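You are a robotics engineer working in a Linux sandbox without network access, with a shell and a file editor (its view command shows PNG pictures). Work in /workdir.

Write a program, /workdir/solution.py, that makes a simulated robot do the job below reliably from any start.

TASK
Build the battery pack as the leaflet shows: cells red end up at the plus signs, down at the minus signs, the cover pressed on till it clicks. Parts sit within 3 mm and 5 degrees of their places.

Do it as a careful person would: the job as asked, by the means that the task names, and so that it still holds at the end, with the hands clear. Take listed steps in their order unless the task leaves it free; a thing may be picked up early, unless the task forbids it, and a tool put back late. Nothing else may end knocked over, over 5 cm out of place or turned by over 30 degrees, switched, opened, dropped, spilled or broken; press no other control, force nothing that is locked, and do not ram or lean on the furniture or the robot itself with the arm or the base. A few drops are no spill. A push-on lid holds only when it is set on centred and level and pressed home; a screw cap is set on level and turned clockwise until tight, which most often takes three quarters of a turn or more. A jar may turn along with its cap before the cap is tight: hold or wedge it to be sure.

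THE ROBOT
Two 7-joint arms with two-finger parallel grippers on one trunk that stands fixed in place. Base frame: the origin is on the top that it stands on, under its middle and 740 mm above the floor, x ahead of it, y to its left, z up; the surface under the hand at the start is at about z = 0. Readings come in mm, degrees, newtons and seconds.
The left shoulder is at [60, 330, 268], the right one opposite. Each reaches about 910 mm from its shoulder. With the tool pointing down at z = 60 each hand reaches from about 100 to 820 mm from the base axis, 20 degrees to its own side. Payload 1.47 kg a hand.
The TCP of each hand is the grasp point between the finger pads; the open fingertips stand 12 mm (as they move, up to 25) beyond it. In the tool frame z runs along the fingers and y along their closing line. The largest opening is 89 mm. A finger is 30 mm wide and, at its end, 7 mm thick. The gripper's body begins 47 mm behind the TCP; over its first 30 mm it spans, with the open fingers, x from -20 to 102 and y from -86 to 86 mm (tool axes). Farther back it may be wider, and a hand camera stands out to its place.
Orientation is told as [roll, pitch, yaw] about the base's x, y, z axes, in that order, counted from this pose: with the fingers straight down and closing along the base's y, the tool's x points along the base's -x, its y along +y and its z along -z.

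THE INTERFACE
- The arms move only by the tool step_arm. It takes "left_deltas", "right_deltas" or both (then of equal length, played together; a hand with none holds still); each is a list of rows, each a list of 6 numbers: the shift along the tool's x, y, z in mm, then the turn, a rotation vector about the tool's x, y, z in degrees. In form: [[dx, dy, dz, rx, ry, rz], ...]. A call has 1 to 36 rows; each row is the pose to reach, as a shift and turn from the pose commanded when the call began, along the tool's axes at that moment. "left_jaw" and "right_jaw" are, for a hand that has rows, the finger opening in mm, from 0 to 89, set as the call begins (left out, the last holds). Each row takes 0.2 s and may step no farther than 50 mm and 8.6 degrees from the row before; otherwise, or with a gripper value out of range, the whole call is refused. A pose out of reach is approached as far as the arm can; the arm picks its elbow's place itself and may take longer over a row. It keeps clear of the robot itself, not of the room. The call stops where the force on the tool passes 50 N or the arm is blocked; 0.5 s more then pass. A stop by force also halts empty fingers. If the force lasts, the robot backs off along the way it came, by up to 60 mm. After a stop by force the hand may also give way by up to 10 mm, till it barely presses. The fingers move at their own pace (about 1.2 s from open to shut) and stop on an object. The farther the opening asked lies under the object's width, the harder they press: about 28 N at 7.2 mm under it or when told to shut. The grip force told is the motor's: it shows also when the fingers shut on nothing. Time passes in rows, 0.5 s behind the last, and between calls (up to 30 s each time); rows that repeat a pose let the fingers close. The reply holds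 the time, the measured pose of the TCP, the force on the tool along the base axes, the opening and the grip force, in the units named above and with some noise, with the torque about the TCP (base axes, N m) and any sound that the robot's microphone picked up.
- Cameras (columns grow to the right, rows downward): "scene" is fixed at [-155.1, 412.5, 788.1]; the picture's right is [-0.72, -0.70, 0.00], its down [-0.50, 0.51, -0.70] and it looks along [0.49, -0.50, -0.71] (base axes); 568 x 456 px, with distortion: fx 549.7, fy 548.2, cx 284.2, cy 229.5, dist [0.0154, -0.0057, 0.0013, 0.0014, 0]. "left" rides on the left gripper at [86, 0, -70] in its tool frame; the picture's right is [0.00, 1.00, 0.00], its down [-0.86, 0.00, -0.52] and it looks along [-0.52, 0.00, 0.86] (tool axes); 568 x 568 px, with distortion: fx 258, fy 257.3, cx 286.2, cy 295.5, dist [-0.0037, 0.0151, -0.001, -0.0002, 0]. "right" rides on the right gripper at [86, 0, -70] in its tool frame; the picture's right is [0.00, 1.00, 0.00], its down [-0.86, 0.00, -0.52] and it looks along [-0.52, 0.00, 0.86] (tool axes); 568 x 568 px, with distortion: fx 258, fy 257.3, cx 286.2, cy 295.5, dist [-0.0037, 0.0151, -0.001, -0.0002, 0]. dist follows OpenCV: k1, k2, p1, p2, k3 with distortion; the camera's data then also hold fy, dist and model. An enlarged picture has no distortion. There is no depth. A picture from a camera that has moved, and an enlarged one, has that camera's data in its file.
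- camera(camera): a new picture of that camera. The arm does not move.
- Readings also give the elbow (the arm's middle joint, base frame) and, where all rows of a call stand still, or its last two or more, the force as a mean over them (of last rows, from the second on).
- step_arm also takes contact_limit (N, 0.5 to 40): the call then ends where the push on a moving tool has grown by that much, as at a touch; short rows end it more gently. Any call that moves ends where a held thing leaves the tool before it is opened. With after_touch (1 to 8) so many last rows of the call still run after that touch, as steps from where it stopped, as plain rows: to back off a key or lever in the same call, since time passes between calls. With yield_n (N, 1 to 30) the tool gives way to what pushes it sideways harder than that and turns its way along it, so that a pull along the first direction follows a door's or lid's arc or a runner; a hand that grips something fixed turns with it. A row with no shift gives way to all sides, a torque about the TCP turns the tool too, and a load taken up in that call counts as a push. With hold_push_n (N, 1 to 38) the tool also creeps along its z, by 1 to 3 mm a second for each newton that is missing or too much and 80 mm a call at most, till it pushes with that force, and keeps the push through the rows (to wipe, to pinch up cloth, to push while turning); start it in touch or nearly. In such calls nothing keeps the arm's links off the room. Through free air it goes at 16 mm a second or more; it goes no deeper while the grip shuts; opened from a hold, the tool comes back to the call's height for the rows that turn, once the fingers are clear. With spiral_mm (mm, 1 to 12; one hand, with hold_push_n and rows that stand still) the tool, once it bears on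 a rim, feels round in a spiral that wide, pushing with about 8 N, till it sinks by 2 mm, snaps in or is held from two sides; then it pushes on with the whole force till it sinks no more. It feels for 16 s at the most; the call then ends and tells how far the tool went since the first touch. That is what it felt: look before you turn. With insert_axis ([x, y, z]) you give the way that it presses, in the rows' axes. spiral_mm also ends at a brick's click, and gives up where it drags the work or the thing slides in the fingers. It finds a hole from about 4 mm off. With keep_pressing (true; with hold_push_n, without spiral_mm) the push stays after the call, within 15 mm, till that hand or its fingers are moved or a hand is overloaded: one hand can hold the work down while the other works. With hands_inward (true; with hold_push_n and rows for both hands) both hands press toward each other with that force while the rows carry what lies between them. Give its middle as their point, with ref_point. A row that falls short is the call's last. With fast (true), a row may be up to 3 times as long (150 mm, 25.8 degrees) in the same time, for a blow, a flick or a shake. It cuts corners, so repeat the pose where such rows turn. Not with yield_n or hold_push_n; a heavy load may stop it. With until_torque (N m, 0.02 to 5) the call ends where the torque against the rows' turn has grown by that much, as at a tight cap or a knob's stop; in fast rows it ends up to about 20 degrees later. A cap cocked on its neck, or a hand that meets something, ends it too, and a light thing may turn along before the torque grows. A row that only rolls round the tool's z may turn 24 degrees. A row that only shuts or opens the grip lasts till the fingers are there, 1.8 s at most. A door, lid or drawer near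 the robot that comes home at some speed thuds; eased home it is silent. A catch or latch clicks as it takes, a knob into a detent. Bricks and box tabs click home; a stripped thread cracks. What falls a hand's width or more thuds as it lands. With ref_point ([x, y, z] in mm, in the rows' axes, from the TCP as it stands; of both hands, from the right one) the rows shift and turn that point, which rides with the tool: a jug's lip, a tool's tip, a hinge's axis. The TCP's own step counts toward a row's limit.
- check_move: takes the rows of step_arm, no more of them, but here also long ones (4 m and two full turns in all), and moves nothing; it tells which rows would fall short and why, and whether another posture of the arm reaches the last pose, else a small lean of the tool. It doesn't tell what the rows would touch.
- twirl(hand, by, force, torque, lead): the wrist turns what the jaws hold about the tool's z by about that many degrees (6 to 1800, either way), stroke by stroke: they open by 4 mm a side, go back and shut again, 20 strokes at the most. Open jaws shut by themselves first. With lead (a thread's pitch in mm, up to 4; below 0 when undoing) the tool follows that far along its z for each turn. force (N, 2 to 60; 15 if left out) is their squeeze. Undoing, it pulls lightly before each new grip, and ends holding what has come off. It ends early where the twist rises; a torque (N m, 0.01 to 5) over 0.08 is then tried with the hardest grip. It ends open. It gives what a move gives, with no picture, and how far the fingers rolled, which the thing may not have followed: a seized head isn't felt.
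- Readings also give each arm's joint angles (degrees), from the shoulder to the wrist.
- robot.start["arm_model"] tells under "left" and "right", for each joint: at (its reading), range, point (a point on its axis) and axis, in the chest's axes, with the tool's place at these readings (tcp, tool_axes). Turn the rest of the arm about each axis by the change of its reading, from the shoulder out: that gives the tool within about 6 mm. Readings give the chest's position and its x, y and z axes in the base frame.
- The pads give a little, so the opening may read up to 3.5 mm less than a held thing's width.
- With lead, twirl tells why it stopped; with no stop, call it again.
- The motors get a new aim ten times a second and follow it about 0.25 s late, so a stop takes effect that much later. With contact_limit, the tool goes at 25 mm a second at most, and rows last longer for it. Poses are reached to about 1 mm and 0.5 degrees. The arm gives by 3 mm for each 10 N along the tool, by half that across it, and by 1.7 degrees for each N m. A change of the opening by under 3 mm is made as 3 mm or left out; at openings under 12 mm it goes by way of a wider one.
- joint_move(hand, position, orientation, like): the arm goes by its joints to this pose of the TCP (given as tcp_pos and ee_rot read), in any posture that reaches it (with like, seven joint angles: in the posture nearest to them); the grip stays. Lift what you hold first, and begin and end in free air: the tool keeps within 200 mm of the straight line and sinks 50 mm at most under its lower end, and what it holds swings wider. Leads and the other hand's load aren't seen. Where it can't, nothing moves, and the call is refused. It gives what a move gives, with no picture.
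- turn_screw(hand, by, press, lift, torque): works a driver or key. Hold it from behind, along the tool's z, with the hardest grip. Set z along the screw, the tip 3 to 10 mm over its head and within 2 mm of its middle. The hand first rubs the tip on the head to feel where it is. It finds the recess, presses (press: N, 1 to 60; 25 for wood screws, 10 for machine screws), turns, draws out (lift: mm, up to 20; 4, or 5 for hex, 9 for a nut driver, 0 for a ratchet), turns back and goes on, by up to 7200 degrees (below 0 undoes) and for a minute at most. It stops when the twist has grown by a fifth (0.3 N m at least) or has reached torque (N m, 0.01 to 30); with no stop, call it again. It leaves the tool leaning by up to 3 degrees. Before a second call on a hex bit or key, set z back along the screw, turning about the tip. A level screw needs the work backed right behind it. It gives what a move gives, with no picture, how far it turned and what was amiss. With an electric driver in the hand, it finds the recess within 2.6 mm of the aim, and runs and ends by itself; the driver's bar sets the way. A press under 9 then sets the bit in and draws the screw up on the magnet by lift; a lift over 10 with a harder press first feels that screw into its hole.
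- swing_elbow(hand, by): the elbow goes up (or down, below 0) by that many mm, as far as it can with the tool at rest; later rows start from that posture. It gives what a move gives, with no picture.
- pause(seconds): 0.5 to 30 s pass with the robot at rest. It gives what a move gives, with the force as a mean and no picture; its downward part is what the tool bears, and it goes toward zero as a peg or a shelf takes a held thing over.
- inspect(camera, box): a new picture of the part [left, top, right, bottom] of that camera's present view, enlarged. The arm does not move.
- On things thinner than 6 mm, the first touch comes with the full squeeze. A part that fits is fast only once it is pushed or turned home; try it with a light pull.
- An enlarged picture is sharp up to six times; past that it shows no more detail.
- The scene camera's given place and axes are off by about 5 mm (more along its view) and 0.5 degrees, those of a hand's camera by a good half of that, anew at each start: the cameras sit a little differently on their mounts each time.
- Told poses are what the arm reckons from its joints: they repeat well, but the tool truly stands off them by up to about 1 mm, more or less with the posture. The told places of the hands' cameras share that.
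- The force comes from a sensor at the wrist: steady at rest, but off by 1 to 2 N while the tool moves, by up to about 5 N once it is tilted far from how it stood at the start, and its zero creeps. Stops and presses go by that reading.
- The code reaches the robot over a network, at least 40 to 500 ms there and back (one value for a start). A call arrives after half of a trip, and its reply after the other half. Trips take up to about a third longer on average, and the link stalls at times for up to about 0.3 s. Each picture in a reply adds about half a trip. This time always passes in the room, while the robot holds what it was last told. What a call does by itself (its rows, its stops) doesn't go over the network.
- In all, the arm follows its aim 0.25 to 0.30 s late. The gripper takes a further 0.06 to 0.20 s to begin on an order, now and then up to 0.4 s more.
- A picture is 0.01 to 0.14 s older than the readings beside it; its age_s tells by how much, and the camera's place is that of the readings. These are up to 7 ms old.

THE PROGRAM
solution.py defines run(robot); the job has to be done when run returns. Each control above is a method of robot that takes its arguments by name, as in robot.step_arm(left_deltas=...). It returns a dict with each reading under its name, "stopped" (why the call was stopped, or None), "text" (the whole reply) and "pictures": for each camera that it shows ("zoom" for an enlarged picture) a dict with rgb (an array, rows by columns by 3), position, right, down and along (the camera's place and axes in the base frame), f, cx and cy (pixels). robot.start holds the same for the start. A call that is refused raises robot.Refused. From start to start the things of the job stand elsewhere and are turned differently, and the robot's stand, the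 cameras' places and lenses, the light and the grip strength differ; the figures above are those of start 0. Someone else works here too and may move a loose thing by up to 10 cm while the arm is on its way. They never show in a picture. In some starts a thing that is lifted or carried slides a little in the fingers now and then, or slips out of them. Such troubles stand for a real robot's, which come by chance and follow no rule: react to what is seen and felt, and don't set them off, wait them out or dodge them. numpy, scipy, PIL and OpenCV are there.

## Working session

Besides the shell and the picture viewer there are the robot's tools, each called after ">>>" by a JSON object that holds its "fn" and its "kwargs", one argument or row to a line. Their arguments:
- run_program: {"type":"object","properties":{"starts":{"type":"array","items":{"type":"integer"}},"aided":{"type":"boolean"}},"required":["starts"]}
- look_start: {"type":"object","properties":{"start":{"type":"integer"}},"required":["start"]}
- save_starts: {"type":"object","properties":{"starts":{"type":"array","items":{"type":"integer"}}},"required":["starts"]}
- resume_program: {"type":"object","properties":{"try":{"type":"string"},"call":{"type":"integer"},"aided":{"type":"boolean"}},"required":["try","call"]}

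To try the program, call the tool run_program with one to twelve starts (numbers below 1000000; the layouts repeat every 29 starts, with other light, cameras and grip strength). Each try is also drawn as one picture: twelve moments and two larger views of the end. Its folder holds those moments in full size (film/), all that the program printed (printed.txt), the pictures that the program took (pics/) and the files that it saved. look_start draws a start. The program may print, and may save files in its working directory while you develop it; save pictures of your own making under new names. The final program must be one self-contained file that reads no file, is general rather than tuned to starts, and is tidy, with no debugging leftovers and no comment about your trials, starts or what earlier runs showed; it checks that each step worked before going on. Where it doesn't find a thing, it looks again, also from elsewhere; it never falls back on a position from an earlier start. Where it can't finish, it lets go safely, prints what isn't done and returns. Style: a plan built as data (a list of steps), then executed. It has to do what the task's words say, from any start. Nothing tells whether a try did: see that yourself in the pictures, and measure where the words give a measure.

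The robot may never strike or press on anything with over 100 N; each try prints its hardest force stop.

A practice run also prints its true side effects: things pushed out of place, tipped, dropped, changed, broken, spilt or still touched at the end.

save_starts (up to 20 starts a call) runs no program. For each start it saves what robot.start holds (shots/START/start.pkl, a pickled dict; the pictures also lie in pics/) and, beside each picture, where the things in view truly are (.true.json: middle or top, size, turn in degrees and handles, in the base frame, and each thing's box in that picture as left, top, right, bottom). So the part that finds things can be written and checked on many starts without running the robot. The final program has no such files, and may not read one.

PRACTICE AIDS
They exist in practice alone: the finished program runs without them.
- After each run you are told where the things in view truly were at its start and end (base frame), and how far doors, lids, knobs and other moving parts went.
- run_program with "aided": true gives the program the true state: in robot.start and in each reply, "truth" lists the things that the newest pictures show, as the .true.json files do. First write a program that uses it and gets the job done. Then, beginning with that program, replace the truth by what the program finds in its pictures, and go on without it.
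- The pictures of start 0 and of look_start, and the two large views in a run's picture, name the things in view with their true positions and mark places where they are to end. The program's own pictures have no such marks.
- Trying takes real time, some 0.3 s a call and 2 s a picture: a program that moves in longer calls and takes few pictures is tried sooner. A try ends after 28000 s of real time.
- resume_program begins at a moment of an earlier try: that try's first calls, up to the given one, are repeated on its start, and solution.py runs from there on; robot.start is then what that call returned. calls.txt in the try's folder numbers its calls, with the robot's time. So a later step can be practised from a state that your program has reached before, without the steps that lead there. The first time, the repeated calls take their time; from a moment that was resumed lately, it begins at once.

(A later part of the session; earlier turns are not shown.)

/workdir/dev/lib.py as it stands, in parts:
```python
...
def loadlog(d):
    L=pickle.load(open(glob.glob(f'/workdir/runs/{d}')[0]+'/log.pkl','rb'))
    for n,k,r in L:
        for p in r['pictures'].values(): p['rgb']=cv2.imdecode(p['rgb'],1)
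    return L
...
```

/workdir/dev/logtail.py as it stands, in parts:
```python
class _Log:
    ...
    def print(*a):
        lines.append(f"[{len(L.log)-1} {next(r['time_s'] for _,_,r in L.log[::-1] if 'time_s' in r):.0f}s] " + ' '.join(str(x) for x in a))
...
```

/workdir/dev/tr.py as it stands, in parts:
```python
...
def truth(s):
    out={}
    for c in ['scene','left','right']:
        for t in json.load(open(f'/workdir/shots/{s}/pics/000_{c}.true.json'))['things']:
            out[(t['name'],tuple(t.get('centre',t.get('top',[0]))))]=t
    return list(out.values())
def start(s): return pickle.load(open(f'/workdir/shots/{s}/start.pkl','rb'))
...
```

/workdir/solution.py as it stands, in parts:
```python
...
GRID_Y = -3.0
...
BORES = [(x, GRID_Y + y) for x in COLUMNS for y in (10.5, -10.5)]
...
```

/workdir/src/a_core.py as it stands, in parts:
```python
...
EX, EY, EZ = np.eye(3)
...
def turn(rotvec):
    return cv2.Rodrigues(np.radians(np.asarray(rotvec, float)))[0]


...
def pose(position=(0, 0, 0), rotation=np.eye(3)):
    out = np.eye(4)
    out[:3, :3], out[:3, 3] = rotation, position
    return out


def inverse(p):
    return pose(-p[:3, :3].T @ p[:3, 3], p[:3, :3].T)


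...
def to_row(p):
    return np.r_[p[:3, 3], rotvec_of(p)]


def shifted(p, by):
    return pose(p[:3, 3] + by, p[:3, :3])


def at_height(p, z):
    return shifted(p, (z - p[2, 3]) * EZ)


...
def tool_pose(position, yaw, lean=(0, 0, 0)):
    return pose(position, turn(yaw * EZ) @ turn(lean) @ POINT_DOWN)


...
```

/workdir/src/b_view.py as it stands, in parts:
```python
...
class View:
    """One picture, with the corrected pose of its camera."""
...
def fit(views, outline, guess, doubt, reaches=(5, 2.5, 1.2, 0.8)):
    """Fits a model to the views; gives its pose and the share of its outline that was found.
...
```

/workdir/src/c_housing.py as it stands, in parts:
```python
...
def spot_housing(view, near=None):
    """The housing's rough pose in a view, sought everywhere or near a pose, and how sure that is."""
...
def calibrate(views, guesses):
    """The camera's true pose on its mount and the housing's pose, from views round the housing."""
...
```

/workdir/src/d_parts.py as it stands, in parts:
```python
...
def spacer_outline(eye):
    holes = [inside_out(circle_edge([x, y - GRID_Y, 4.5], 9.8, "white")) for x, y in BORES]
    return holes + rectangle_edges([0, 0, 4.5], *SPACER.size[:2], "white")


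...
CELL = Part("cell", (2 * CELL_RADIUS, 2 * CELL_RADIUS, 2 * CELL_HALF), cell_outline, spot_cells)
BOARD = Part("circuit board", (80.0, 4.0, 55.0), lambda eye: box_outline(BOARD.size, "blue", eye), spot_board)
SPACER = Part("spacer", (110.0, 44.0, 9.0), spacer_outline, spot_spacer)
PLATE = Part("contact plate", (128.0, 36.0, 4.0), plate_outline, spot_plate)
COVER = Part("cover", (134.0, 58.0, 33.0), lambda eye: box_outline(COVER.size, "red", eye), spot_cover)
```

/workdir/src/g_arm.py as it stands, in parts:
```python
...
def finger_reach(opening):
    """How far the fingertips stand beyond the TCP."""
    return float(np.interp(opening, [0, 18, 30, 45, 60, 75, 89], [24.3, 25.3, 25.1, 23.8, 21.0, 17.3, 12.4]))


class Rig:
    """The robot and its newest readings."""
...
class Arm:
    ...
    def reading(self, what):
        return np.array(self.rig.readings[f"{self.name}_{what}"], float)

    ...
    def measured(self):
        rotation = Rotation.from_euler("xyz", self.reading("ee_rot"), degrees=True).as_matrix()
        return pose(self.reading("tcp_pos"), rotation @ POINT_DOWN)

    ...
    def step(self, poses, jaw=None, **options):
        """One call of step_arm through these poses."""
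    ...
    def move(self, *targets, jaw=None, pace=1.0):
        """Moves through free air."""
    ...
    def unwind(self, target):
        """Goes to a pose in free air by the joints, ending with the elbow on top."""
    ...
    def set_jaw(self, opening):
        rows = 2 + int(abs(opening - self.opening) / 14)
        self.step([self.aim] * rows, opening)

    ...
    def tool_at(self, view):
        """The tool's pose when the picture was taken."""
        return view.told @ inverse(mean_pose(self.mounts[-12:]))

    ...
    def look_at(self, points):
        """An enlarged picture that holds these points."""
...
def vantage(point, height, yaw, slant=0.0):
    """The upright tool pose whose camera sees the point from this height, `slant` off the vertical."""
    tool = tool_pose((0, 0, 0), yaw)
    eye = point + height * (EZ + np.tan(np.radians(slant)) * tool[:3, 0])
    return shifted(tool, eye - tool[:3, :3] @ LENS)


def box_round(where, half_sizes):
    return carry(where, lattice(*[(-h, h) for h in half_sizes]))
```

```bash
cd /workdir && cat src/g_arm.py dev/lib.py dev/tr.py dev/logtail.py dev/build.sh dev/t7.py; cat dev/t4.py
```

```text
# ---------------------------------------------------------------- the arms

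LENS = np.array([86.0, 0.0, -70.0])
ROW_MM, ROW_DEGREES, ROWS_A_CALL = 40.0, 8.0, 34


def finger_reach(opening):
    """How far the fingertips stand beyond the TCP."""
    return float(np.interp(opening, [0, 18, 30, 45, 60, 75, 89], [24.3, 25.3, 25.1, 23.8, 21.0, 17.3, 12.4]))


class Rig:
    """The robot and its newest readings."""

    def __init__(self, robot):
        self.robot, self.readings = robot, dict(robot.start)
        self.left, self.right = Arm(self, "left", 1), Arm(self, "right", -1)
        self.arms = self.left, self.right

    def call(self, control, **arguments):
        reply = getattr(self.robot, control)(**arguments)
        self.readings.update(reply)
        return reply

    def other(self, arm):
        return self.right if arm is self.left else self.left


class Arm:
    """One arm with its gripper and camera; `aim` is the pose last commanded."""

    def __init__(self, rig, name, side):
        self.rig, self.name, self.side = rig, name, side
        self.model = {key: np.array(value, float) for key, value in rig.readings["arm_model"][name].items()}
        self.chest = pose(rig.readings["chest position"], np.array(rig.readings["chest axes"]).T)
        self.shoulder = carry(self.chest, self.model["point"][0])
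        self.aim = self.measured
        self.work_yaw = 90.0 * side
        self.correction = np.eye(4)
        self.lens = View(rig.readings["pictures"][name])
        self.mounts = [inverse(self.aim) @ self.lens.told]

    def reading(self, what):
        return np.array(self.rig.readings[f"{self.name}_{what}"], float)

    @property
    def measured(self):
        rotation = Rotation.from_euler("xyz", self.reading("ee_rot"), degrees=True).as_matrix()
        return pose(self.reading("tcp_pos"), rotation @ POINT_DOWN)

    @property
    def opening(self):
        return float(self.reading("grip_width"))

    # -- kinematics

    def forward(self, joints):
        link = self.chest
        for angle, point, axis in zip(joints - self.model["at"], self.model["point"], self.model["axis"]):
            rotation = turn(angle * axis)
            link = link @ pose(point - rotation @ point, rotation)
        return link @ pose(self.model["tcp"], self.model["tool_axes"].T)

    def bearing(self, p):
        return heading(p[:3, 3] - self.shoulder)

    def twist(self, p):
        """Roughly the wrist's roll away from the middle of its range."""
        return wrap(yaw_and_lean(p)[0] - self.bearing(p) - 180)

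    def posture(self, target):
        """The joint angles that reach the pose with the elbow on top."""
        def error(free):
            return to_row(inverse(target) @ self.forward(np.insert(free, 2, 0)))

        seed = [-self.side * self.bearing(target), -10, 130, 0, 60, self.side * self.twist(target)]
        return np.insert(least_squares(error, seed, xtol=1e-4).x, 2, 0)

    def route(self, start, end, pace=1.0):
        """Poses that ease from start to end, turning the way that the wrist allows."""
        (yaw, lean), (_, end_lean) = yaw_and_lean(start), yaw_and_lean(end)
        swing = self.twist(end) - self.twist(start) + self.bearing(end) - self.bearing(start)
        if abs(wrap(swing)) < 15:
            swing = wrap(swing)
        shift = end[:3, 3] - start[:3, 3]
        rows = max(np.linalg.norm(shift) / ROW_MM, np.hypot(swing, np.linalg.norm(end_lean - lean)) / ROW_DEGREES)
        count = int(np.ceil(rows / pace + 1))
        speeds = np.r_[0.5, np.ones(max(count - 2, 0)), 0.5]
        return [tool_pose(start[:3, 3] + t * shift, yaw + t * swing, lean + t * (end_lean - lean))
                for t in np.cumsum(speeds) / speeds.sum()]

    # -- moving

    def step(self, poses, jaw=None, **options):
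        """One call of step_arm through these poses."""
        options[f"{self.name}_deltas"] = [to_row(inverse(self.aim) @ p).tolist() for p in poses]
        if jaw is not None:
            options[f"{self.name}_jaw"] = float(np.clip(jaw, 0, 89))
        reply = self.rig.call("step_arm", **options)
        error = to_row(inverse(poses[-1]) @ self.measured)
        self.aim = poses[-1] @ from_row(np.where(np.abs(error) > [1.2, 1.2, 1.2, 0.6, 0.6, 0.6], 1, 0.3) * error)
        return reply

    def move(self, *targets, jaw=None, pace=1.0):
        """Moves through free air."""
        poses = []
        for start, end in zip((self.aim, *targets), targets):
            poses += self.route(start, end, pace)
        poses.append(poses[-1])
        while poses:
            count = 1
            while count < min(len(poses), ROWS_A_CALL) and np.linalg.norm(rotvec_of(inverse(self.aim) @ poses[count])) < 165:
                count += 1
            reply = self.step(poses[:count], jaw)
            if reply["stopped"]:
                raise Trouble(f"the {self.name} arm was {reply['stopped']}")
            poses, jaw = poses[count:], None
        short = to_row(inverse(targets[-1]) @ self.measured)
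        if np.linalg.norm(short[:3]) > 8 or np.linalg.norm(short[3:]) > 4:
            raise Trouble(f"the {self.name} arm fell short of its aim")

    def unwind(self, target):
        """Goes to a pose in free air by the joints, ending with the elbow on top."""
        angles = Rotation.from_matrix(target[:3, :3] @ POINT_DOWN).as_euler("xyz", degrees=True)
        try:
            self.rig.call("joint_move", hand=self.name, position=target[:3, 3].tolist(),
                          orientation=angles.tolist(), like=self.posture(target).tolist())
            self.aim = self.measured
        except self.rig.robot.Refused:
            self.move(target)

    def set_jaw(self, opening):
        rows = 2 + int(abs(opening - self.opening) / 14)
        self.step([self.aim] * rows, opening)

    # -- looking

    def _view(self, picture):
        view = View(picture, self.correction)
        self.mounts.append(inverse(self.measured) @ view.told)
        return view

    def tool_at(self, view):
        """The tool's pose when the picture was taken."""
        return view.told @ inverse(mean_pose(self.mounts[-12:]))

    def look(self):
        return self._view(self.rig.call("camera", camera=self.name)["pictures"][self.name])

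    def look_at(self, points):
        """An enlarged picture that holds these points."""
        pixels = self.lens.project(points, self.measured @ self.mounts[-1] @ self.correction)
        limit = np.array(self.lens.rgb.shape[1::-1])
        size = int(np.clip(np.ptp(pixels, axis=0).max(), 96, limit.min()))
        left, top = np.clip((pixels.min(axis=0) + pixels.max(axis=0) - size) / 2, 0, limit - size).astype(int).tolist()
        reply = self.rig.call("inspect", camera=self.name, box=[left, top, left + size, top + size])
        return self._view(reply["pictures"]["zoom"])


def vantage(point, height, yaw, slant=0.0):
    """The upright tool pose whose camera sees the point from this height, `slant` off the vertical."""
    tool = tool_pose((0, 0, 0), yaw)
    eye = point + height * (EZ + np.tan(np.radians(slant)) * tool[:3, 0])
    return shifted(tool, eye - tool[:3, :3] @ LENS)


def box_round(where, half_sizes):
    return carry(where, lattice(*[(-h, h) for h in half_sizes]))


import glob
exec(''.join(open(f).read() for f in sorted(glob.glob('/workdir/src/*.py'))))
np.set_printoptions(precision=2,suppress=True,linewidth=170)
import pickle
from mont import mont
def loadlog(d):
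    L=pickle.load(open(glob.glob(f'/workdir/runs/{d}')[0]+'/log.pkl','rb'))
    for n,k,r in L:
        for p in r['pictures'].values(): p['rgb']=cv2.imdecode(p['rgb'],1)
    return L
def pics(L): return [(i,k.get('camera'),p,r) for i,(n,k,r) in enumerate(L) if i for p in r['pictures'].values()]
def meas(r,h): return pose(r[h+'_tcp_pos'],Rotation.from_euler('xyz',r[h+'_ee_rot'],degrees=True).as_matrix()@POINT_DOWN)
def draw(v,items,label='',gain=1):
    im=np.clip(v.rgb[:,:,::-1]*gain,0,255).astype(np.uint8).copy()
    for outline,w in items:
        for e in outline(carry(inverse(w),v.eye)):
            for p in v.project(carry(w,e.points)): cv2.circle(im,(int(p[0]*16),int(p[1]*16)),12,(255,255,0),-1,cv2.LINE_AA,4)
    cv2.putText(im,label,(4,16),0,0.55,(0,255,255),2)
    return im
DBG=print
import json,glob,pickle
def truth(s):
    out={}
    for c in ['scene','left','right']:
        for t in json.load(open(f'/workdir/shots/{s}/pics/000_{c}.true.json'))['things']:
            out[(t['name'],tuple(t.get('centre',t.get('top',[0]))))]=t
    return list(out.values())
def start(s): return pickle.load(open(f'/workdir/shots/{s}/start.pkl','rb'))
if __name__=='__main__':
  for s in range(31):
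    T=truth(s); d=start(s)
    print('==',s,d['left_tcp_pos'],d['right_tcp_pos'],d['chest position'],d['pictures']['scene']['position'])
    cells=[t for t in T if 'cell' == t['name'].split()[-1]]
    print('  ',cells[0]['name'],len(cells),cells[0]['size'],' '.join(f"{t['centre'][0]:.0f},{t['centre'][1]:.0f},{t['centre'][2]:.0f}/{t['tilt']}" for t in cells))
    for t in T:
        if t not in cells: print('  ',t['name'],[int(x) for x in t['centre']],[int(x) for x in t['size']],t['yaw'],t['tilt'],end=';')
    print()


class _Log:
    def __init__(s, robot):
        s._r = robot; s.start = robot.start; s.Refused = robot.Refused; s.log = [('start', {}, s._strip(robot.start))]
    def _strip(s, r):
        r = dict(r)
        r['pictures'] = {k: {**p, 'rgb': cv2.imencode('.png', np.asarray(p['rgb']))[1]} for k, p in r.get('pictures', {}).items()}
        return r
    def __getattr__(s, n):
        def f(**k):
            try: r = getattr(s._r, n)(**k)
            except s._r.Refused as e:
                print('REFUSED', n, e); raise
            s.log.append((n, k, s._strip(r))); return r
        return f
_run = run
_print = print
def run(robot):
    import pickle, traceback
    global print
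    np.set_printoptions(precision=2, suppress=True, linewidth=170)
    L = _Log(robot)
    lines = []
    def print(*a):
        lines.append(f"[{len(L.log)-1} {next(r['time_s'] for _,_,r in L.log[::-1] if 'time_s' in r):.0f}s] " + ' '.join(str(x) for x in a))
    globals()['DBG'] = print
    try: _run(L)
    except Exception: lines.append(traceback.format_exc())
    pickle.dump(L.log, open('log.pkl', 'wb'))
    open('log.txt', 'w').write('\n'.join(lines) + '\n')
    _print('\n'.join(lines[-1:])[-300:])
#!/bin/bash
# build.sh [extra.py]  -> dev build with logging
cd /workdir; cat src/*.py $1 dev/logtail.py > solution.py; python3 -c "import ast;ast.parse(open('solution.py').read())"
from lib import *
from tr import truth
import time
cal=pickle.load(open('cal007.pkl','rb')); ims=[]; res={}
names={'cell':'green cell','circuit board':'blue circuit board','spacer':'white cell spacer','contact plate':'yellow contact plate','cover':'red pack cover'}
for d in sorted(glob.glob('/workdir/runs/007*')):
    n=d.split('/')[-1]; P=pics(loadlog(n)); T=truth(int(n[9:]))
    for k in (5,7,13,15):
        if k>=len(P): continue
        h=P[k][1]; v=View(P[k][2],cal[n,h][0]); items=[]
        for part in ((CELL,BOARD) if h=='left' else (SPACER,PLATE,COVER)):
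            t=time.time(); G=part.spot(v); o=f'{n[9:]} {k} {part.name[-6:]} {time.time()-t:.1f}s'
            C=np.array([t['centre'] for t in T if t['name']==names[part.name]])
            for g in G:
                up=abs(g[2,2])>.9
                w,sh=fit([v],part.outline,g,(5,5,5,.5,.5,5) if up else (5,5,5,8,8,8),(3,2,1,.7))
                i=np.argmin(np.linalg.norm(C-w[:3,3],axis=1))
                o+=f' |{np.linalg.norm(C[i]-g[:3,3]):.0f}>{np.linalg.norm(C[i]-w[:3,3]):.1f} {sh:.2f}'
                items.append((part.outline,w))
                if part in(SPACER,PLATE) and k==15 and sh>.5:
                    E=part.outline(carry(inverse(w),v.eye))[-12:]
                    for j,e in enumerate(E):
                        m=match_edges(v,[e],w,1.5)
                        if len(m.scale): res.setdefault((part.name[-5:],j),[]).append(-np.median(misses(v,m,w)))
            print(o)
        if n[9:] in('16','25'): ims.append(draw(v,items))
print({k:round(float(np.median(v)),2) for k,v in res.items()})
mont(ims,'/workdir/view/a.png',4,.85)
from lib import *
L=loadlog('008_start14')
v=View(pics(L)[1][2]); print('wall',v.on_level([[567-(1000-738)/1.3,567-400/1.3],[567-(895-738)/1.3,567-590/1.3]],0))
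class R: pass
def rig_of(L):
    r=R(); r.start=L[0][2]; return Rig(r)
def chain(a,q):
    link=a.chest;P=[];A=[]
    for ang,pt,ax in zip(q-a.model['at'],a.model['point'],a.model['axis']):
        P.append(carry(link,pt));A.append(link[:3,:3]@ax)
        r=turn(ang*ax); link=link@pose(pt-r@pt,r)
    return link@pose(a.model['tcp'],a.model['tool_axes'].T),np.array(P),np.array(A)
L=loadlog('007_start14'); rig=rig_of(L)
for k in (-4,-1):
    T,P,A=chain(rig.right,np.array(L[k][2]['right_joint angles'])); print(P[3],A[3])
def follow(a,q,poses,w):
    for p in poses:
        for it in range(3):
            T,P,A=chain(a,q)
            J=np.r_[np.cross(A,T[:3,3]-P).T,A.T]
            e=np.r_[p[:3,3]-T[:3,3],np.radians(rotvec_of(p[:3,:3]@T[:3,:3].T))]
            q=q+np.degrees(w*(np.linalg.pinv(J*w)@e))
    return q
last=L[0][2]
for n,k,r in L[1:]:
    if n=='step_arm':
        a=rig.left if 'left_deltas' in k else rig.right
        q=np.array(last[a.name+'_joint angles']); T0=meas(last,a.name)
        q1=follow(a,q,[T0@from_row(np.array(x)) for x in k[a.name+'_deltas']],np.ones(7))
        print(a.name,np.array(r[a.name+'_joint angles']),(q1-r[a.name+'_joint angles']).round(0))
    if 'time_s' in r: last=r
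```

View /workdir/start0/pics/000_scene.png

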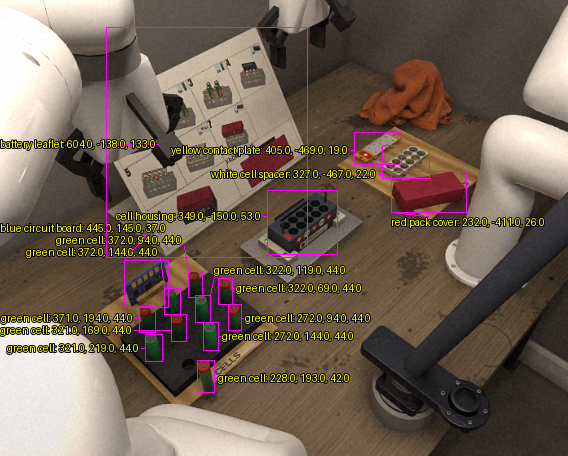

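View /workdir/view/a.png

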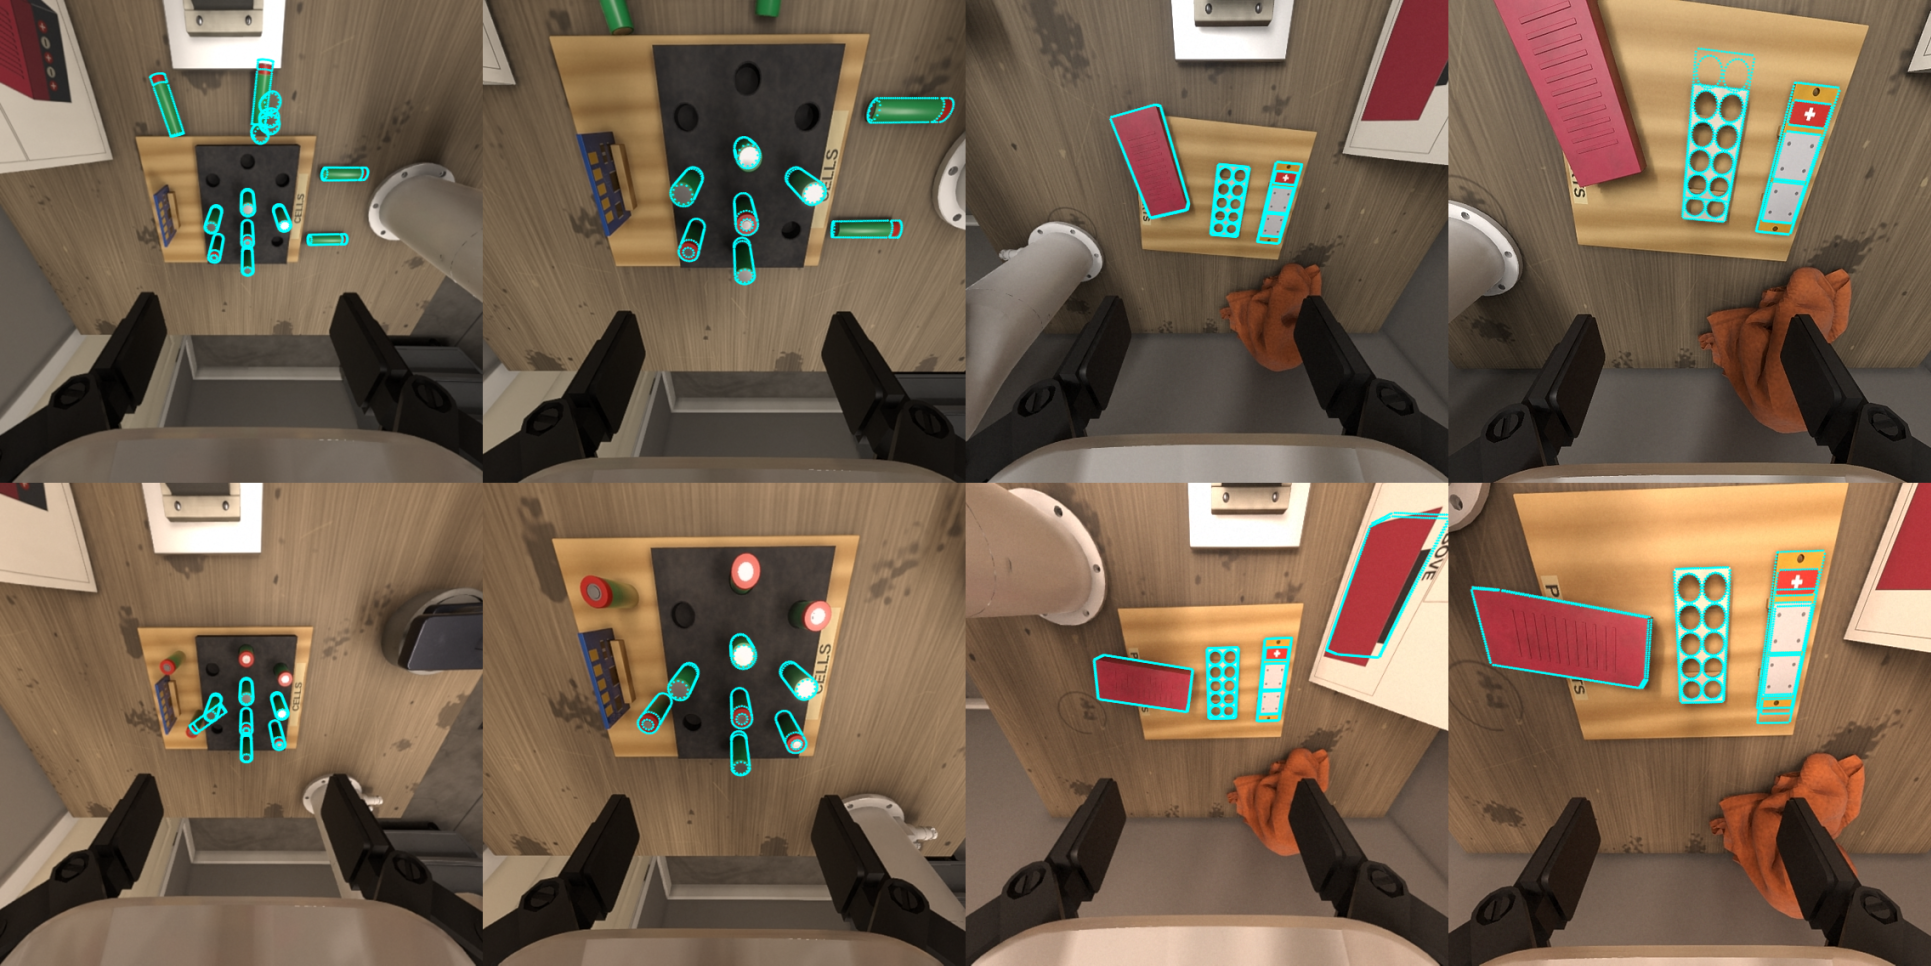

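```bash
cd /workdir/dev && cat x1.py x2.py mont.py t5.py; nproc; free -g; python3 tr.py | grep -A2 -E "^== (0|3|7|14|15|16|18|19|22|28) " | cut -c1-900
```

```text
def run(robot):
    rig=Rig(robot)
    H,l=max((spot_housing(View(p)) for p in robot.start['pictures'].values()),key=lambda a:a[1])
    h=H[:3,3]
    park=lambda a: tool_pose([330,h[1]+380*a.side,300],a.work_yaw)
    for a in (rig.right,rig.left):
        a.unwind(park(a)); print(a.name,a.reading('joint angles'),a.posture(park(a)))
    for a in rig.arms:
        for dy,hh,sl in ((0,200,0),(-90,170,28),(0,150,20),(90,180,10),(0,170,-5)):
            t=vantage(h,hh,a.work_yaw+dy*a.side,sl)
            a.move(t); e1=to_row(inverse(t)@a.measured)
            a.look_at(box_round(H,(80,45,0)))
            print(a.name,e1,to_row(inverse(t)@a.measured),a.reading('joint angles'))
        a.move(tool_pose([h[0]-30,h[1]+250*a.side,280],a.work_yaw)); a.look()
        a.look_at(box_round(pose([h[0]-30,h[1]+260*a.side,40]),(200,160,0)))
        a.move(tool_pose([h[0]-20,h[1]+330*a.side,190],a.work_yaw)); 
        a.look_at(box_round(pose([h[0]-20,h[1]+280*a.side,40]),(130,130,0)))
        a.move(park(a)); print(a.name,a.reading('joint angles'))
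def run(robot):
    rig=Rig(robot)
    for a in (rig.right,rig.left):
        a.unwind(tool_pose([400,280*a.side,330],180))
    for a in rig.arms:
        a.move(tool_pose([400,280*a.side,380],180,(0,-35,0))); a.look()
import sys,cv2,numpy as np
def mont(files,out,cols=3,scale=1.0,label=True):
    ims=[cv2.imread(f) if isinstance(f,str) else f for f in files]
    h=max(i.shape[0] for i in ims); w=max(i.shape[1] for i in ims)
    rows=(len(ims)+cols-1)//cols
    M=np.zeros((rows*h,cols*w,3),np.uint8)
    for k,i in enumerate(ims):
        M[k//cols*h:k//cols*h+i.shape[0],k%cols*w:k%cols*w+i.shape[1]]=i
        if label and isinstance(files[k],str): cv2.putText(M,'/'.join(files[k].split('/')[-3:]),(k%cols*w+3,k//cols*h+14),0,0.45,(0,255,255),1)
    if scale!=1: M=cv2.resize(M,None,fx=scale,fy=scale,interpolation=cv2.INTER_AREA if scale<1 else cv2.INTER_CUBIC)
    cv2.imwrite(out,M)
if __name__=='__main__':
    mont(sys.argv[4:],sys.argv[1],int(sys.argv[2]),float(sys.argv[3]))
from lib import *
import time
ims=[]; cal={}; res={}
for d in sorted(glob.glob('/workdir/runs/007*')):
    n=d.split('/')[-1]; L=loadlog(n)
    for h in ('left','right'):
        V=[View(p) for i,c,p,r in pics(L) if c==h][1:4]
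        H=spot_housing(View(L[0][2]['pictures']['scene']))[0]
        G=[spot_housing(v,H) for v in V]
        print(n[4:],h,round(min(g[1] for g in G),2),end=' ')
        c,w,q=calibrate(V,[g[0] for g in G]); cal[n,h]=(c,w)
        for v in V:
            v.camera=v.told@c
            p,sh=fit([v],housing_outline,w,(1,1,1,.2,.2,1),(1,.7))
            for k,e in enumerate(housing_outline(carry(inverse(p),v.eye))[:18]+rectangle_edges([0,0,0],*DECK,'dark')):
                m=match_edges(v,[e],p,.7)
                if len(m.scale): res.setdefault(k,[]).append(np.median(misses(v,m,p)))
            if n=='007_start25' : ims.append(draw(v,[(housing_outline,w)],f'{sh:.2f}',1.5))
print({k:round(float(np.median(v)),2) for k,v in res.items()})
pickle.dump(cal,open('cal007.pkl','wb'))
mont(ims[:4]+ims[5:9],'/workdir/view/a.png',4,0.8)
2
               total        used        free      shared  buff/cache   available
Mem:               3           0           3           0           0           3
Swap:              0           0           0
== 0 [358.5, 157.7, 346.6] [436.0, -229.9, 338.8] [0.1, -0.0, 267.8] [-155.1  412.5  788.1]
   green cell 10 [18.0, 18.0, 65.0] 228,193,42/0 272,144,44/180 272,94,44/0 321,219,44/180 321,169,44/0 322,119,44/180 322,69,44/0 371,194,44/0 372,144,44/180 372,94,44/0
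   blue circuit board [445, 145, 37] [80, 4, 55] -90.0 0;   white cell spacer [327, -467, 22] [110, 44, 9] -91.0 0;   yellow contact plate [405, -469, 19] [128, 36, 4] -91.0 0;   red pack cover [232, -411, 26] [134, 58, 33] -120.0 0;   battery leaflet [604, -138, 133] [420, 193, 265] -88.0 0;   cell housing [349, -150, 53] [134, 66, 77] -90.0 0;
--
== 3 [383.8, 258.9, 320.0] [456.2, -77.1, 276.8] [0.1, 0.1, 267.9] [-146.1  437.9  865.7]
   green cell 10 [18.0, 18.0, 65.0] 214,290,33/0 270,235,44/180 206,186,33/0 320,310,44/180 320,260,44/0 320,210,44/180 314,87,16/76 401,276,42/0 370,235,44/180 415,159,42/0
   blue circuit board [443, 235, 37] [80, 4, 55] -90.0 0;   white cell spacer [352, -336, 22] [110, 44, 9] -88.0 0;   yellow contact plate [430, -333, 19] [128, 36, 4] -88.0 0;   red pack cover [246, -330, 26] [134, 58, 33] 116.0 0;   battery leaflet [599, -155, 133] [420, 193, 265] -93.0 0;   cell housing [349, -50, 53] [134, 66, 77] -90.0 0;
--
== 7 [408.9, 487.1, 320.4] [462.6, 17.5, 299.8] [-0.1, -0.1, 268.0] [ -4.3 777.3 781. ]
   green cell 10 [18.0, 18.0, 65.0] 193,398,9/90 283,335,44/180 283,285,44/0 335,409,44/180 334,359,44/0 333,309,44/180 355,187,16/76 384,383,44/0 383,333,44/180 433,258,42/0
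   blue circuit board [456, 332, 37] [80, 4, 55] -91.0 0;   white cell spacer [369, -236, 22] [110, 44, 9] -87.0 0;   yellow contact plate [447, -233, 19] [128, 36, 4] -87.0 0;   red pack cover [247, -164, 26] [134, 58, 33] 46.0 0;   battery leaflet [606, -6, 133] [420, 193, 265] -90.0 0;   cell housing [349, 50, 53] [134, 66, 77] -90.0 0;
--
== 14 [68.2, 730.4, 297.2] [549.6, -330.5, 297.9] [0.0, -0.0, 268.1] [ -49.2  316.7 1207.5]
   green cell 10 [18.0, 18.0, 65.0] 220,435,44/0 220,385,44/180 154,341,33/0 270,460,44/180 270,410,44/0 270,360,44/180 298,240,16/76 320,435,44/0 320,385,44/180 320,335,44/0
   blue circuit board [393, 385, 37] [80, 4, 55] -90.0 0;   white cell spacer [282, -183, 22] [110, 44, 9] -94.0 0;   yellow contact plate [360, -188, 19] [128, 36, 4] -94.0 0;   red pack cover [193, -136, 26] [134, 58, 33] -91.0 0;Traceback (most recent call last):
  File "/workdir/dev/tr.py", line 16, in <module>
    if t not in cells: print('  ',t['name'],[int(x) for x in t['centre']],[int(x) for x in t['size']],t['yaw'],t['tilt'],end=';')
                                                                                           ~^^^^^^^^
KeyError: 'size'
```

```bash
cd /workdir/dev && cat > /tmp/q.py <<'E'
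import sys; sys.path.insert(0,'/workdir/dev')
from lib import *
L=loadlog('007_start14')
print(L[0][2]['arm_model']['right'])
for n,k,r in L[1:5]: print(n,r.get('time_s'),list(r.keys()) if n=='step_arm' else '')
print([r for n,k,r in L if n=='step_arm'][0]['text'])
print(L[0][2]['truth'][:2] if 'truth' in L[0][2] else None)
from tr import truth
print([t for t in truth(14) if t.get('tilt')==76],[t for t in truth(7) if t.get('tilt')==90])
E
python3 /tmp/q.py; grep -h -m3 "fall short" ../runs/00[456]*/printed.txt | cut -c1-500
```

```text
{'at': [-101.82, -23.72, 88.25, 102.16, 24.28, 79.54, 161.74], 'range': [[-175.0, 175.0], [-116.0, 118.0], [-175.0, 175.0], [-3.0, 181.0], [-175.0, 175.0], [-95.0, 178.0], [-175.0, 175.0]], 'point': [[60.0, -330.0, 0.0], [60.0, -330.0, 0.0], [84.1, -214.7, 268.3], [135.2, -226.8, 268.9], [477.0, -307.0, 276.5], [477.0, -307.0, 276.5], [549.3, -330.7, 179.6]], 'axis': [[0.0, 0.0, 1.0], [0.9788, -0.2049, 0.0], [0.0824, 0.3937, 0.9156], [0.2175, 0.8894, -0.402], [0.9334, -0.31, -0.1809], [0.3156, 0.9489, 0.0027], [0.0015, 0.0023, -1.0]], 'slides': [False, False, False, False, False, False, False], 'tcp': [549.5, -330.4, 29.8], 'tool_axes': [[-1.0, 0.0024, -0.0015], [0.0024, 1.0, 0.0023], [0.0015, 0.0023, -1.0]]}
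joint_move 6.2 
joint_move 11.5 
step_arm 14.4 ['stopped', 'text', 'time_s', 'left_tcp_pos', 'left_ee_rot', 'left_contact_force', 'left_torque', 'left_grip_width', 'left_gripper_force', 'left_joint angles', 'left_elbow', 'right_tcp_pos', 'right_ee_rot', 'right_contact_force', 'right_torque', 'right_grip_width', 'right_gripper_force', 'right_joint angles', 'right_elbow', "left joints allow a turn about the tool's z of", 'chest position', 'chest axes', 'truth', 'pictures']
inspect None 
time_s: 14.4
left_tcp_pos: [308.3, 186.4, 193.1]
left_ee_rot: [0.0, 0.2, 89.9]
left_contact_force: [0.0, 0.1, -0.1]
left_torque: [-0.01, 0.0, 0.0]
left_grip_width: 88.8
left_gripper_force: 0.0
left_joint angles: [-11.7, -44.5, 37.1, 152.9, 27.5, 67.6, -84.6]
left_elbow: [-105.0, 263.2, 506.1]
right_tcp_pos: [330.0, -279.4, 300.3]
right_ee_rot: [-0.1, -0.2, -90.0]
right_contact_force: [0.1, -0.3, 0.2]
right_torque: [0.06, 0.01, -0.01]
right_grip_width: 88.8
right_gripper_force: 0.1
right_joint angles: [11.1, -40.6, -0.3, 139.7, -0.3, 81.1, -79.0]
right_elbow: [-88.1, -359.0, 524.9]
left joints allow a turn about the tool's z of: [180.0, -210.0]
chest position: [0.0, -0.0, 268.1]
chest axes: [[1.0, 0.0, 0.0], [0.0, 1.0, 0.0], [0.0, 0.0, 1.0]]
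[{'name': 'green cell', 'centre': [220.0, 435.0, 44.0], 'size': [18.0, 18.0, 65.0], 'yaw': -90.0, 'tilt': 0, 'foot_top_z': [11.0, 76.0]}, {'name': 'green cell', 'centre': [220.0, 385.0, 44.0], 'size': [18.0, 18.0, 65.0], 'yaw': -90.0, 'tilt': 180, 'foot_top_z': [11.0, 76.0]}]
[{'name': 'green cell', 'centre': [298.0, 240.0, 16.0], 'size': [18.0, 18.0, 65.0], 'yaw': -176.0, 'tilt': 76, 'foot_top_z': [-2.0, 34.0]}] [{'name': 'green cell', 'centre': [193.0, 398.0, 9.0], 'size': [18.0, 18.0, 65.0], 'yaw': 93.0, 'tilt': 90, 'foot_top_z': [-4.0, 22.0]}]
{'stopped': None, 'text': 'left hand would fall short: row 2, 3 (row 2: joint 2, 7 at its end (1 is at the shoulder); short by 2.0 mm and 62.0 degrees; no clear posture reaches the last pose from here)', 'left hand would fall short': 'row 2, 3 (row 2: joint 2, 7 at its end (1 is at the shoulder); short by 2.0 mm and 62.0 degrees; no clear posture reaches the last pose from here)', 'truth': [{'name': 'green cell', 'centre': [228.0, 193.0, 42.0], 'size': [18.0, 18.0, 65.0], 'yaw': -143.0, 'tilt': 
95 25 110 fall short: row 1, 2 (row 1: the arm would meet the robot's body; short by 56.0 mm and 20.0 degrees; no clear posture reaches the last pose from here)
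95 25 180  fall short: row 1, 2 (row 1: the arm would meet the robot's body; short by 41.0 mm and 0.0 degrees; no clear posture reaches the last pose from here)
95 75 110 fall short: row 1, 2 (row 1: the arm would meet the robot's body; short by 47.0 mm and 18.0 degrees; no clear posture reaches the last pose from here)
```

```bash
cd /workdir && sed -i 's/^PLATE_PADS = .*/PLATE_PADS = (-10.5, 0, 39.6, 33.4), (32.2, 0, 39.6, 33.4)/; s/^PLATE_PLUS = .*/PLATE_PLUS = -44.4, 0, 16.7, 32.8/; s/4.5\], 9.8,/4.5], 9.7,/' src/d_parts.py && cat > dev/x3.py <<'E'
NAMES={'cell':'green cell','circuit board':'blue circuit board','spacer':'white cell spacer','contact plate':'yellow contact plate','cover':'red pack cover'}
def run(robot):
    rig=Rig(robot)
    H,l=max((spot_housing(View(p)) for p in robot.start['pictures'].values()),key=lambda a:a[1])
    h=H[:3,3]; T=robot.start['truth']
    park=lambda a: tool_pose([330,h[1]+330*a.side,280],a.work_yaw)
    for a in (rig.right,rig.left): a.unwind(park(a))
    def st(a,tag,r=None):
        extra={k:v for k,v in (r or {}).items() if not k.startswith(('left_','right_','chest','left joints','right joints')) and k not in('text','time_s','truth','pictures') and v}
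        print(tag,a.measured[:3,3],'F',a.reading('contact_force'),'T',a.reading('torque'),'w',a.opening,a.reading('gripper_force'),str(extra)[:150] if extra else '')
    def calib(a):
        V=[]
        for dy,hh,sl in ((-80,160,28),(0,150,22),(80,170,20),(0,190,30)):
            a.move(vantage(h,hh,a.work_yaw+dy*a.side,sl)); V.append(a.look_at(box_round(H,(85,50,0))))
        a.correction,a.H,q=calibrate(V,[spot_housing(v,H)[0] for v in V])
    def down(a,t,step,lim):
        n=max(int(abs(t[2,3]-a.aim[2,3])/step),1)
        return a.step([at_height(t,z) for z in np.linspace(a.aim[2,3],t[2,3],n+1)[1:]]+[t],contact_limit=lim)
    def do(a,part,w,seat,grip,width,release):
        box=np.array(part.size)/2+12
        op=min(width+16,89)
        g=w@grip
        a.move(at_height(a.aim,200),at_height(g,200),jaw=op); v1=a.look_at(box_round(w,box))
        a.move(shifted(g,35*EZ)); v2=a.look_at(box_round(w,box))
        w2,sh=fit([v1,v2],part.outline,w,(2,2,.5,.3,.3,2),(2,1,.7)); print('==',part.name,to_row(inverse(w)@w2),round(sh,2))
        w2=pose(w2[:3,3],w[:3,:3]@turn(to_row(inverse(w)@w2)[3:]*[0,0,part is not CELL]))
        g=w2@grip
        r=down(a,g,4,6); a.set_jaw(width-9 if width>21 else 0); st(a,'grip',r)
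        held=inverse(a.measured)@w2; held[1,3]=0
        down(a,shifted(g,8*EZ),2,30); st(a,'lift')
        a.move(at_height(g,190)); v=a.look_at(box_round(a.measured@held,box))
        S=a.H@seat; t=S@inverse(held)
        a.move(at_height(t,190),at_height(t,t[2,3]+97-(S[2,3]-part.size[2]/2))); v=a.look_at(np.r_[box_round(a.measured@held,box),box_round(a.H,(70,32,0))])
        w3,sh=fit([v],part.outline,a.tool_at(v)@held,(1,1,.5,1,1,1),(2,1,.7)); print('hand',to_row(inverse(held)@inverse(a.tool_at(v))@w3),round(sh,2))
        H2,sh=fit([v],housing_outline,a.H,(1,1,.1,.05,.05,.3),(1.5,.7)); print('hous',to_row(inverse(a.H)@H2),round(sh,2))
        t=H2@seat@inverse(w3)@a.tool_at(v)
        e=shifted(t,release*EZ)
        while a.aim[2,3]>e[2,3]+1:
            r=down(a,at_height(t,max(e[2,3],a.aim[2,3]-40)),1.5,4)
            st(a,f'in err {(a.measured-t)[:3,3]}',r)
            if r['stopped']: break
        if part is COVER:
            for f in (10,20,30):
                r=a.step([a.aim]*8,hold_push_n=f); st(a,'press',r)
        a.set_jaw(width+7); st(a,'open',rig.readings if 0 else None)
        a.move(vantage(h,150,a.work_yaw,22)); a.look_at(box_round(shifted(a.H,15*EZ),(75,40,15)))
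    def rough(t): return pose(t['centre'],turn(t['yaw']*EZ))
    def top_grip(part,bite,width,yaw,sign=1):
        return pose(rotation=turn((sign<0)*180*EX))@tool_pose([0,0,part.size[2]/2-bite+finger_reach(width)],yaw)
    a=rig.left; calib(a)
    for dx,dy,z in ((-70,200,220),(70,200,220),(0,330,220)):
        a.move(tool_pose([max(h[0]-20+dx,270),h[1]+dy,z],90)); a.look_at(box_round(pose([h[0]-25,h[1]+260,30]),(160,140,0)))
    C=[t for t in T if t['name']=='green cell']
    for sign,cols in ((1,(-42,0,42)),(-1,(-21,21))):
        cs=[t for t in C if t['tilt']==(0 if sign>0 else 180)]
        for c,(x,y) in zip(cs,[b for b in BORES if b[0] in cols]):
            F=turn((sign<0)*180*EX)
            yaw=0 if abs(x)<40 else 15*np.sign(x)*np.sign(GRID_Y-y)
            do(a,CELL,pose(np.array(c['centre'])-.5*EZ,turn(-90*EZ)@F),pose([x,y,-12.5],turn(yaw*EZ)@F),top_grip(CELL,12,18,180,sign),18,14)
    get=lambda p: rough(next(t for t in T if t['name']==NAMES[p.name]))
    do(a,BOARD,get(BOARD),pose([0,21,-9.5]),top_grip(BOARD,12,4,180),4,16)
    a.move(park(a)); a=rig.right; calib(a)
    do(a,SPACER,get(SPACER),pose([0,GRID_Y,4.5]),top_grip(SPACER,6,44,0),44,17)
    do(a,PLATE,get(PLATE),pose([0,GRID_Y,22]),top_grip(PLATE,4.5,36,0),36,2)
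    do(a,COVER,get(COVER),pose([0,0,16.5]),top_grip(COVER,20,58,0),58,0)
    a.move(park(a))
E
dev/build.sh dev/x3.py
```

```text
(no output)
```

>>> {"fn": "run_program", "kwargs": {
  "starts": [0],
  "aided": true
}}

```text
start 0: the program ran to its end; ended at 529 s after 247 calls; force stops 0; side effects: none; picture: runs/009_start0/film.png
truly, at the start (base frame, mm): green cell middle [228.0, 193.0, 42.0], turned -143.0 degrees; green cell middle [272.0, 144.0, 44.0], turned -90.0 degrees; green cell middle [272.0, 94.0, 44.0], turned -90.0 degrees; green cell middle [321.0, 219.0, 44.0], turned -90.0 degrees; green cell middle [321.0, 169.0, 44.0], turned -90.0 degrees; green cell middle [322.0, 119.0, 44.0], turned -90.0 degrees; green cell middle [322.0, 69.0, 44.0], turned -90.0 degrees; green cell middle [371.0, 194.0, 44.0], turned -90.0 degrees; green cell middle [372.0, 144.0, 44.0], turned -90.0 degrees; green cell middle [372.0, 94.0, 44.0], turned -90.0 degrees; blue circuit board middle [445.0, 145.0, 37.0], turned -90.0 degrees; white cell spacer middle [327.0, -467.0, 22.0], turned -91.0 degrees; yellow contact plate middle [405.0, -469.0, 19.0], turned -91.0 degrees; red pack cover middle [232.0, -411.0, 26.0], turned -120.0 degrees; battery leaflet middle [604.0, -138.0, 133.0], turned -88.0 degrees; cell housing middle [349.0, -150.0, 53.0], turned -90.0 degrees
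truly, at the end (base frame, mm): green cell middle [352.0, -108.0, 51.0], turned -127.0 degrees; green cell middle [352.0, -129.0, 51.0], turned -90.0 degrees; green cell middle [331.0, -108.0, 51.0], turned -92.0 degrees; green cell middle [331.0, -129.0, 51.0], turned -89.0 degrees; green cell middle [352.0, -150.0, 51.0], turned -90.0 degrees; green cell middle [352.0, -171.0, 51.0], turned -89.0 degrees; green cell middle [331.0, -149.0, 51.0], turned -89.0 degrees; green cell middle [352.0, -192.0, 51.0], turned -104.0 degrees; green cell middle [330.0, -171.0, 51.0], turned -89.0 degrees; green cell middle [330.0, -191.0, 51.0], turned -63.0 degrees; blue circuit board middle [366.0, -150.0, 55.0], turned -90.0 degrees; red pack cover middle [351.0, -164.0, 87.0], turned -91.0 degrees; cell housing middle [349.0, -150.0, 53.0], turned -90.0 degrees; pack jig middle [345.0, -150.0, 16.0], turned -90.0 degrees; battery leaflet middle [604.0, -138.0, 133.0], turned -88.0 degrees; cell board middle [351.0, 144.0, 15.0], turned -90.0 degrees
n do
    a.move(vantage(h,150,a.work_yaw,22)); a.look_at(box_round(shifted(a.H,15*EZ),(75,40,15)))
    ~~~~~~^^^^^^^^^^^^^^^^^^^^^^^^^^^^^^
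  File "solution.py", line 712, in move
    raise Trouble(f"the {self.name} arm fell short of its aim")
<run_path>.Trouble: the right arm fell short of its aim
```

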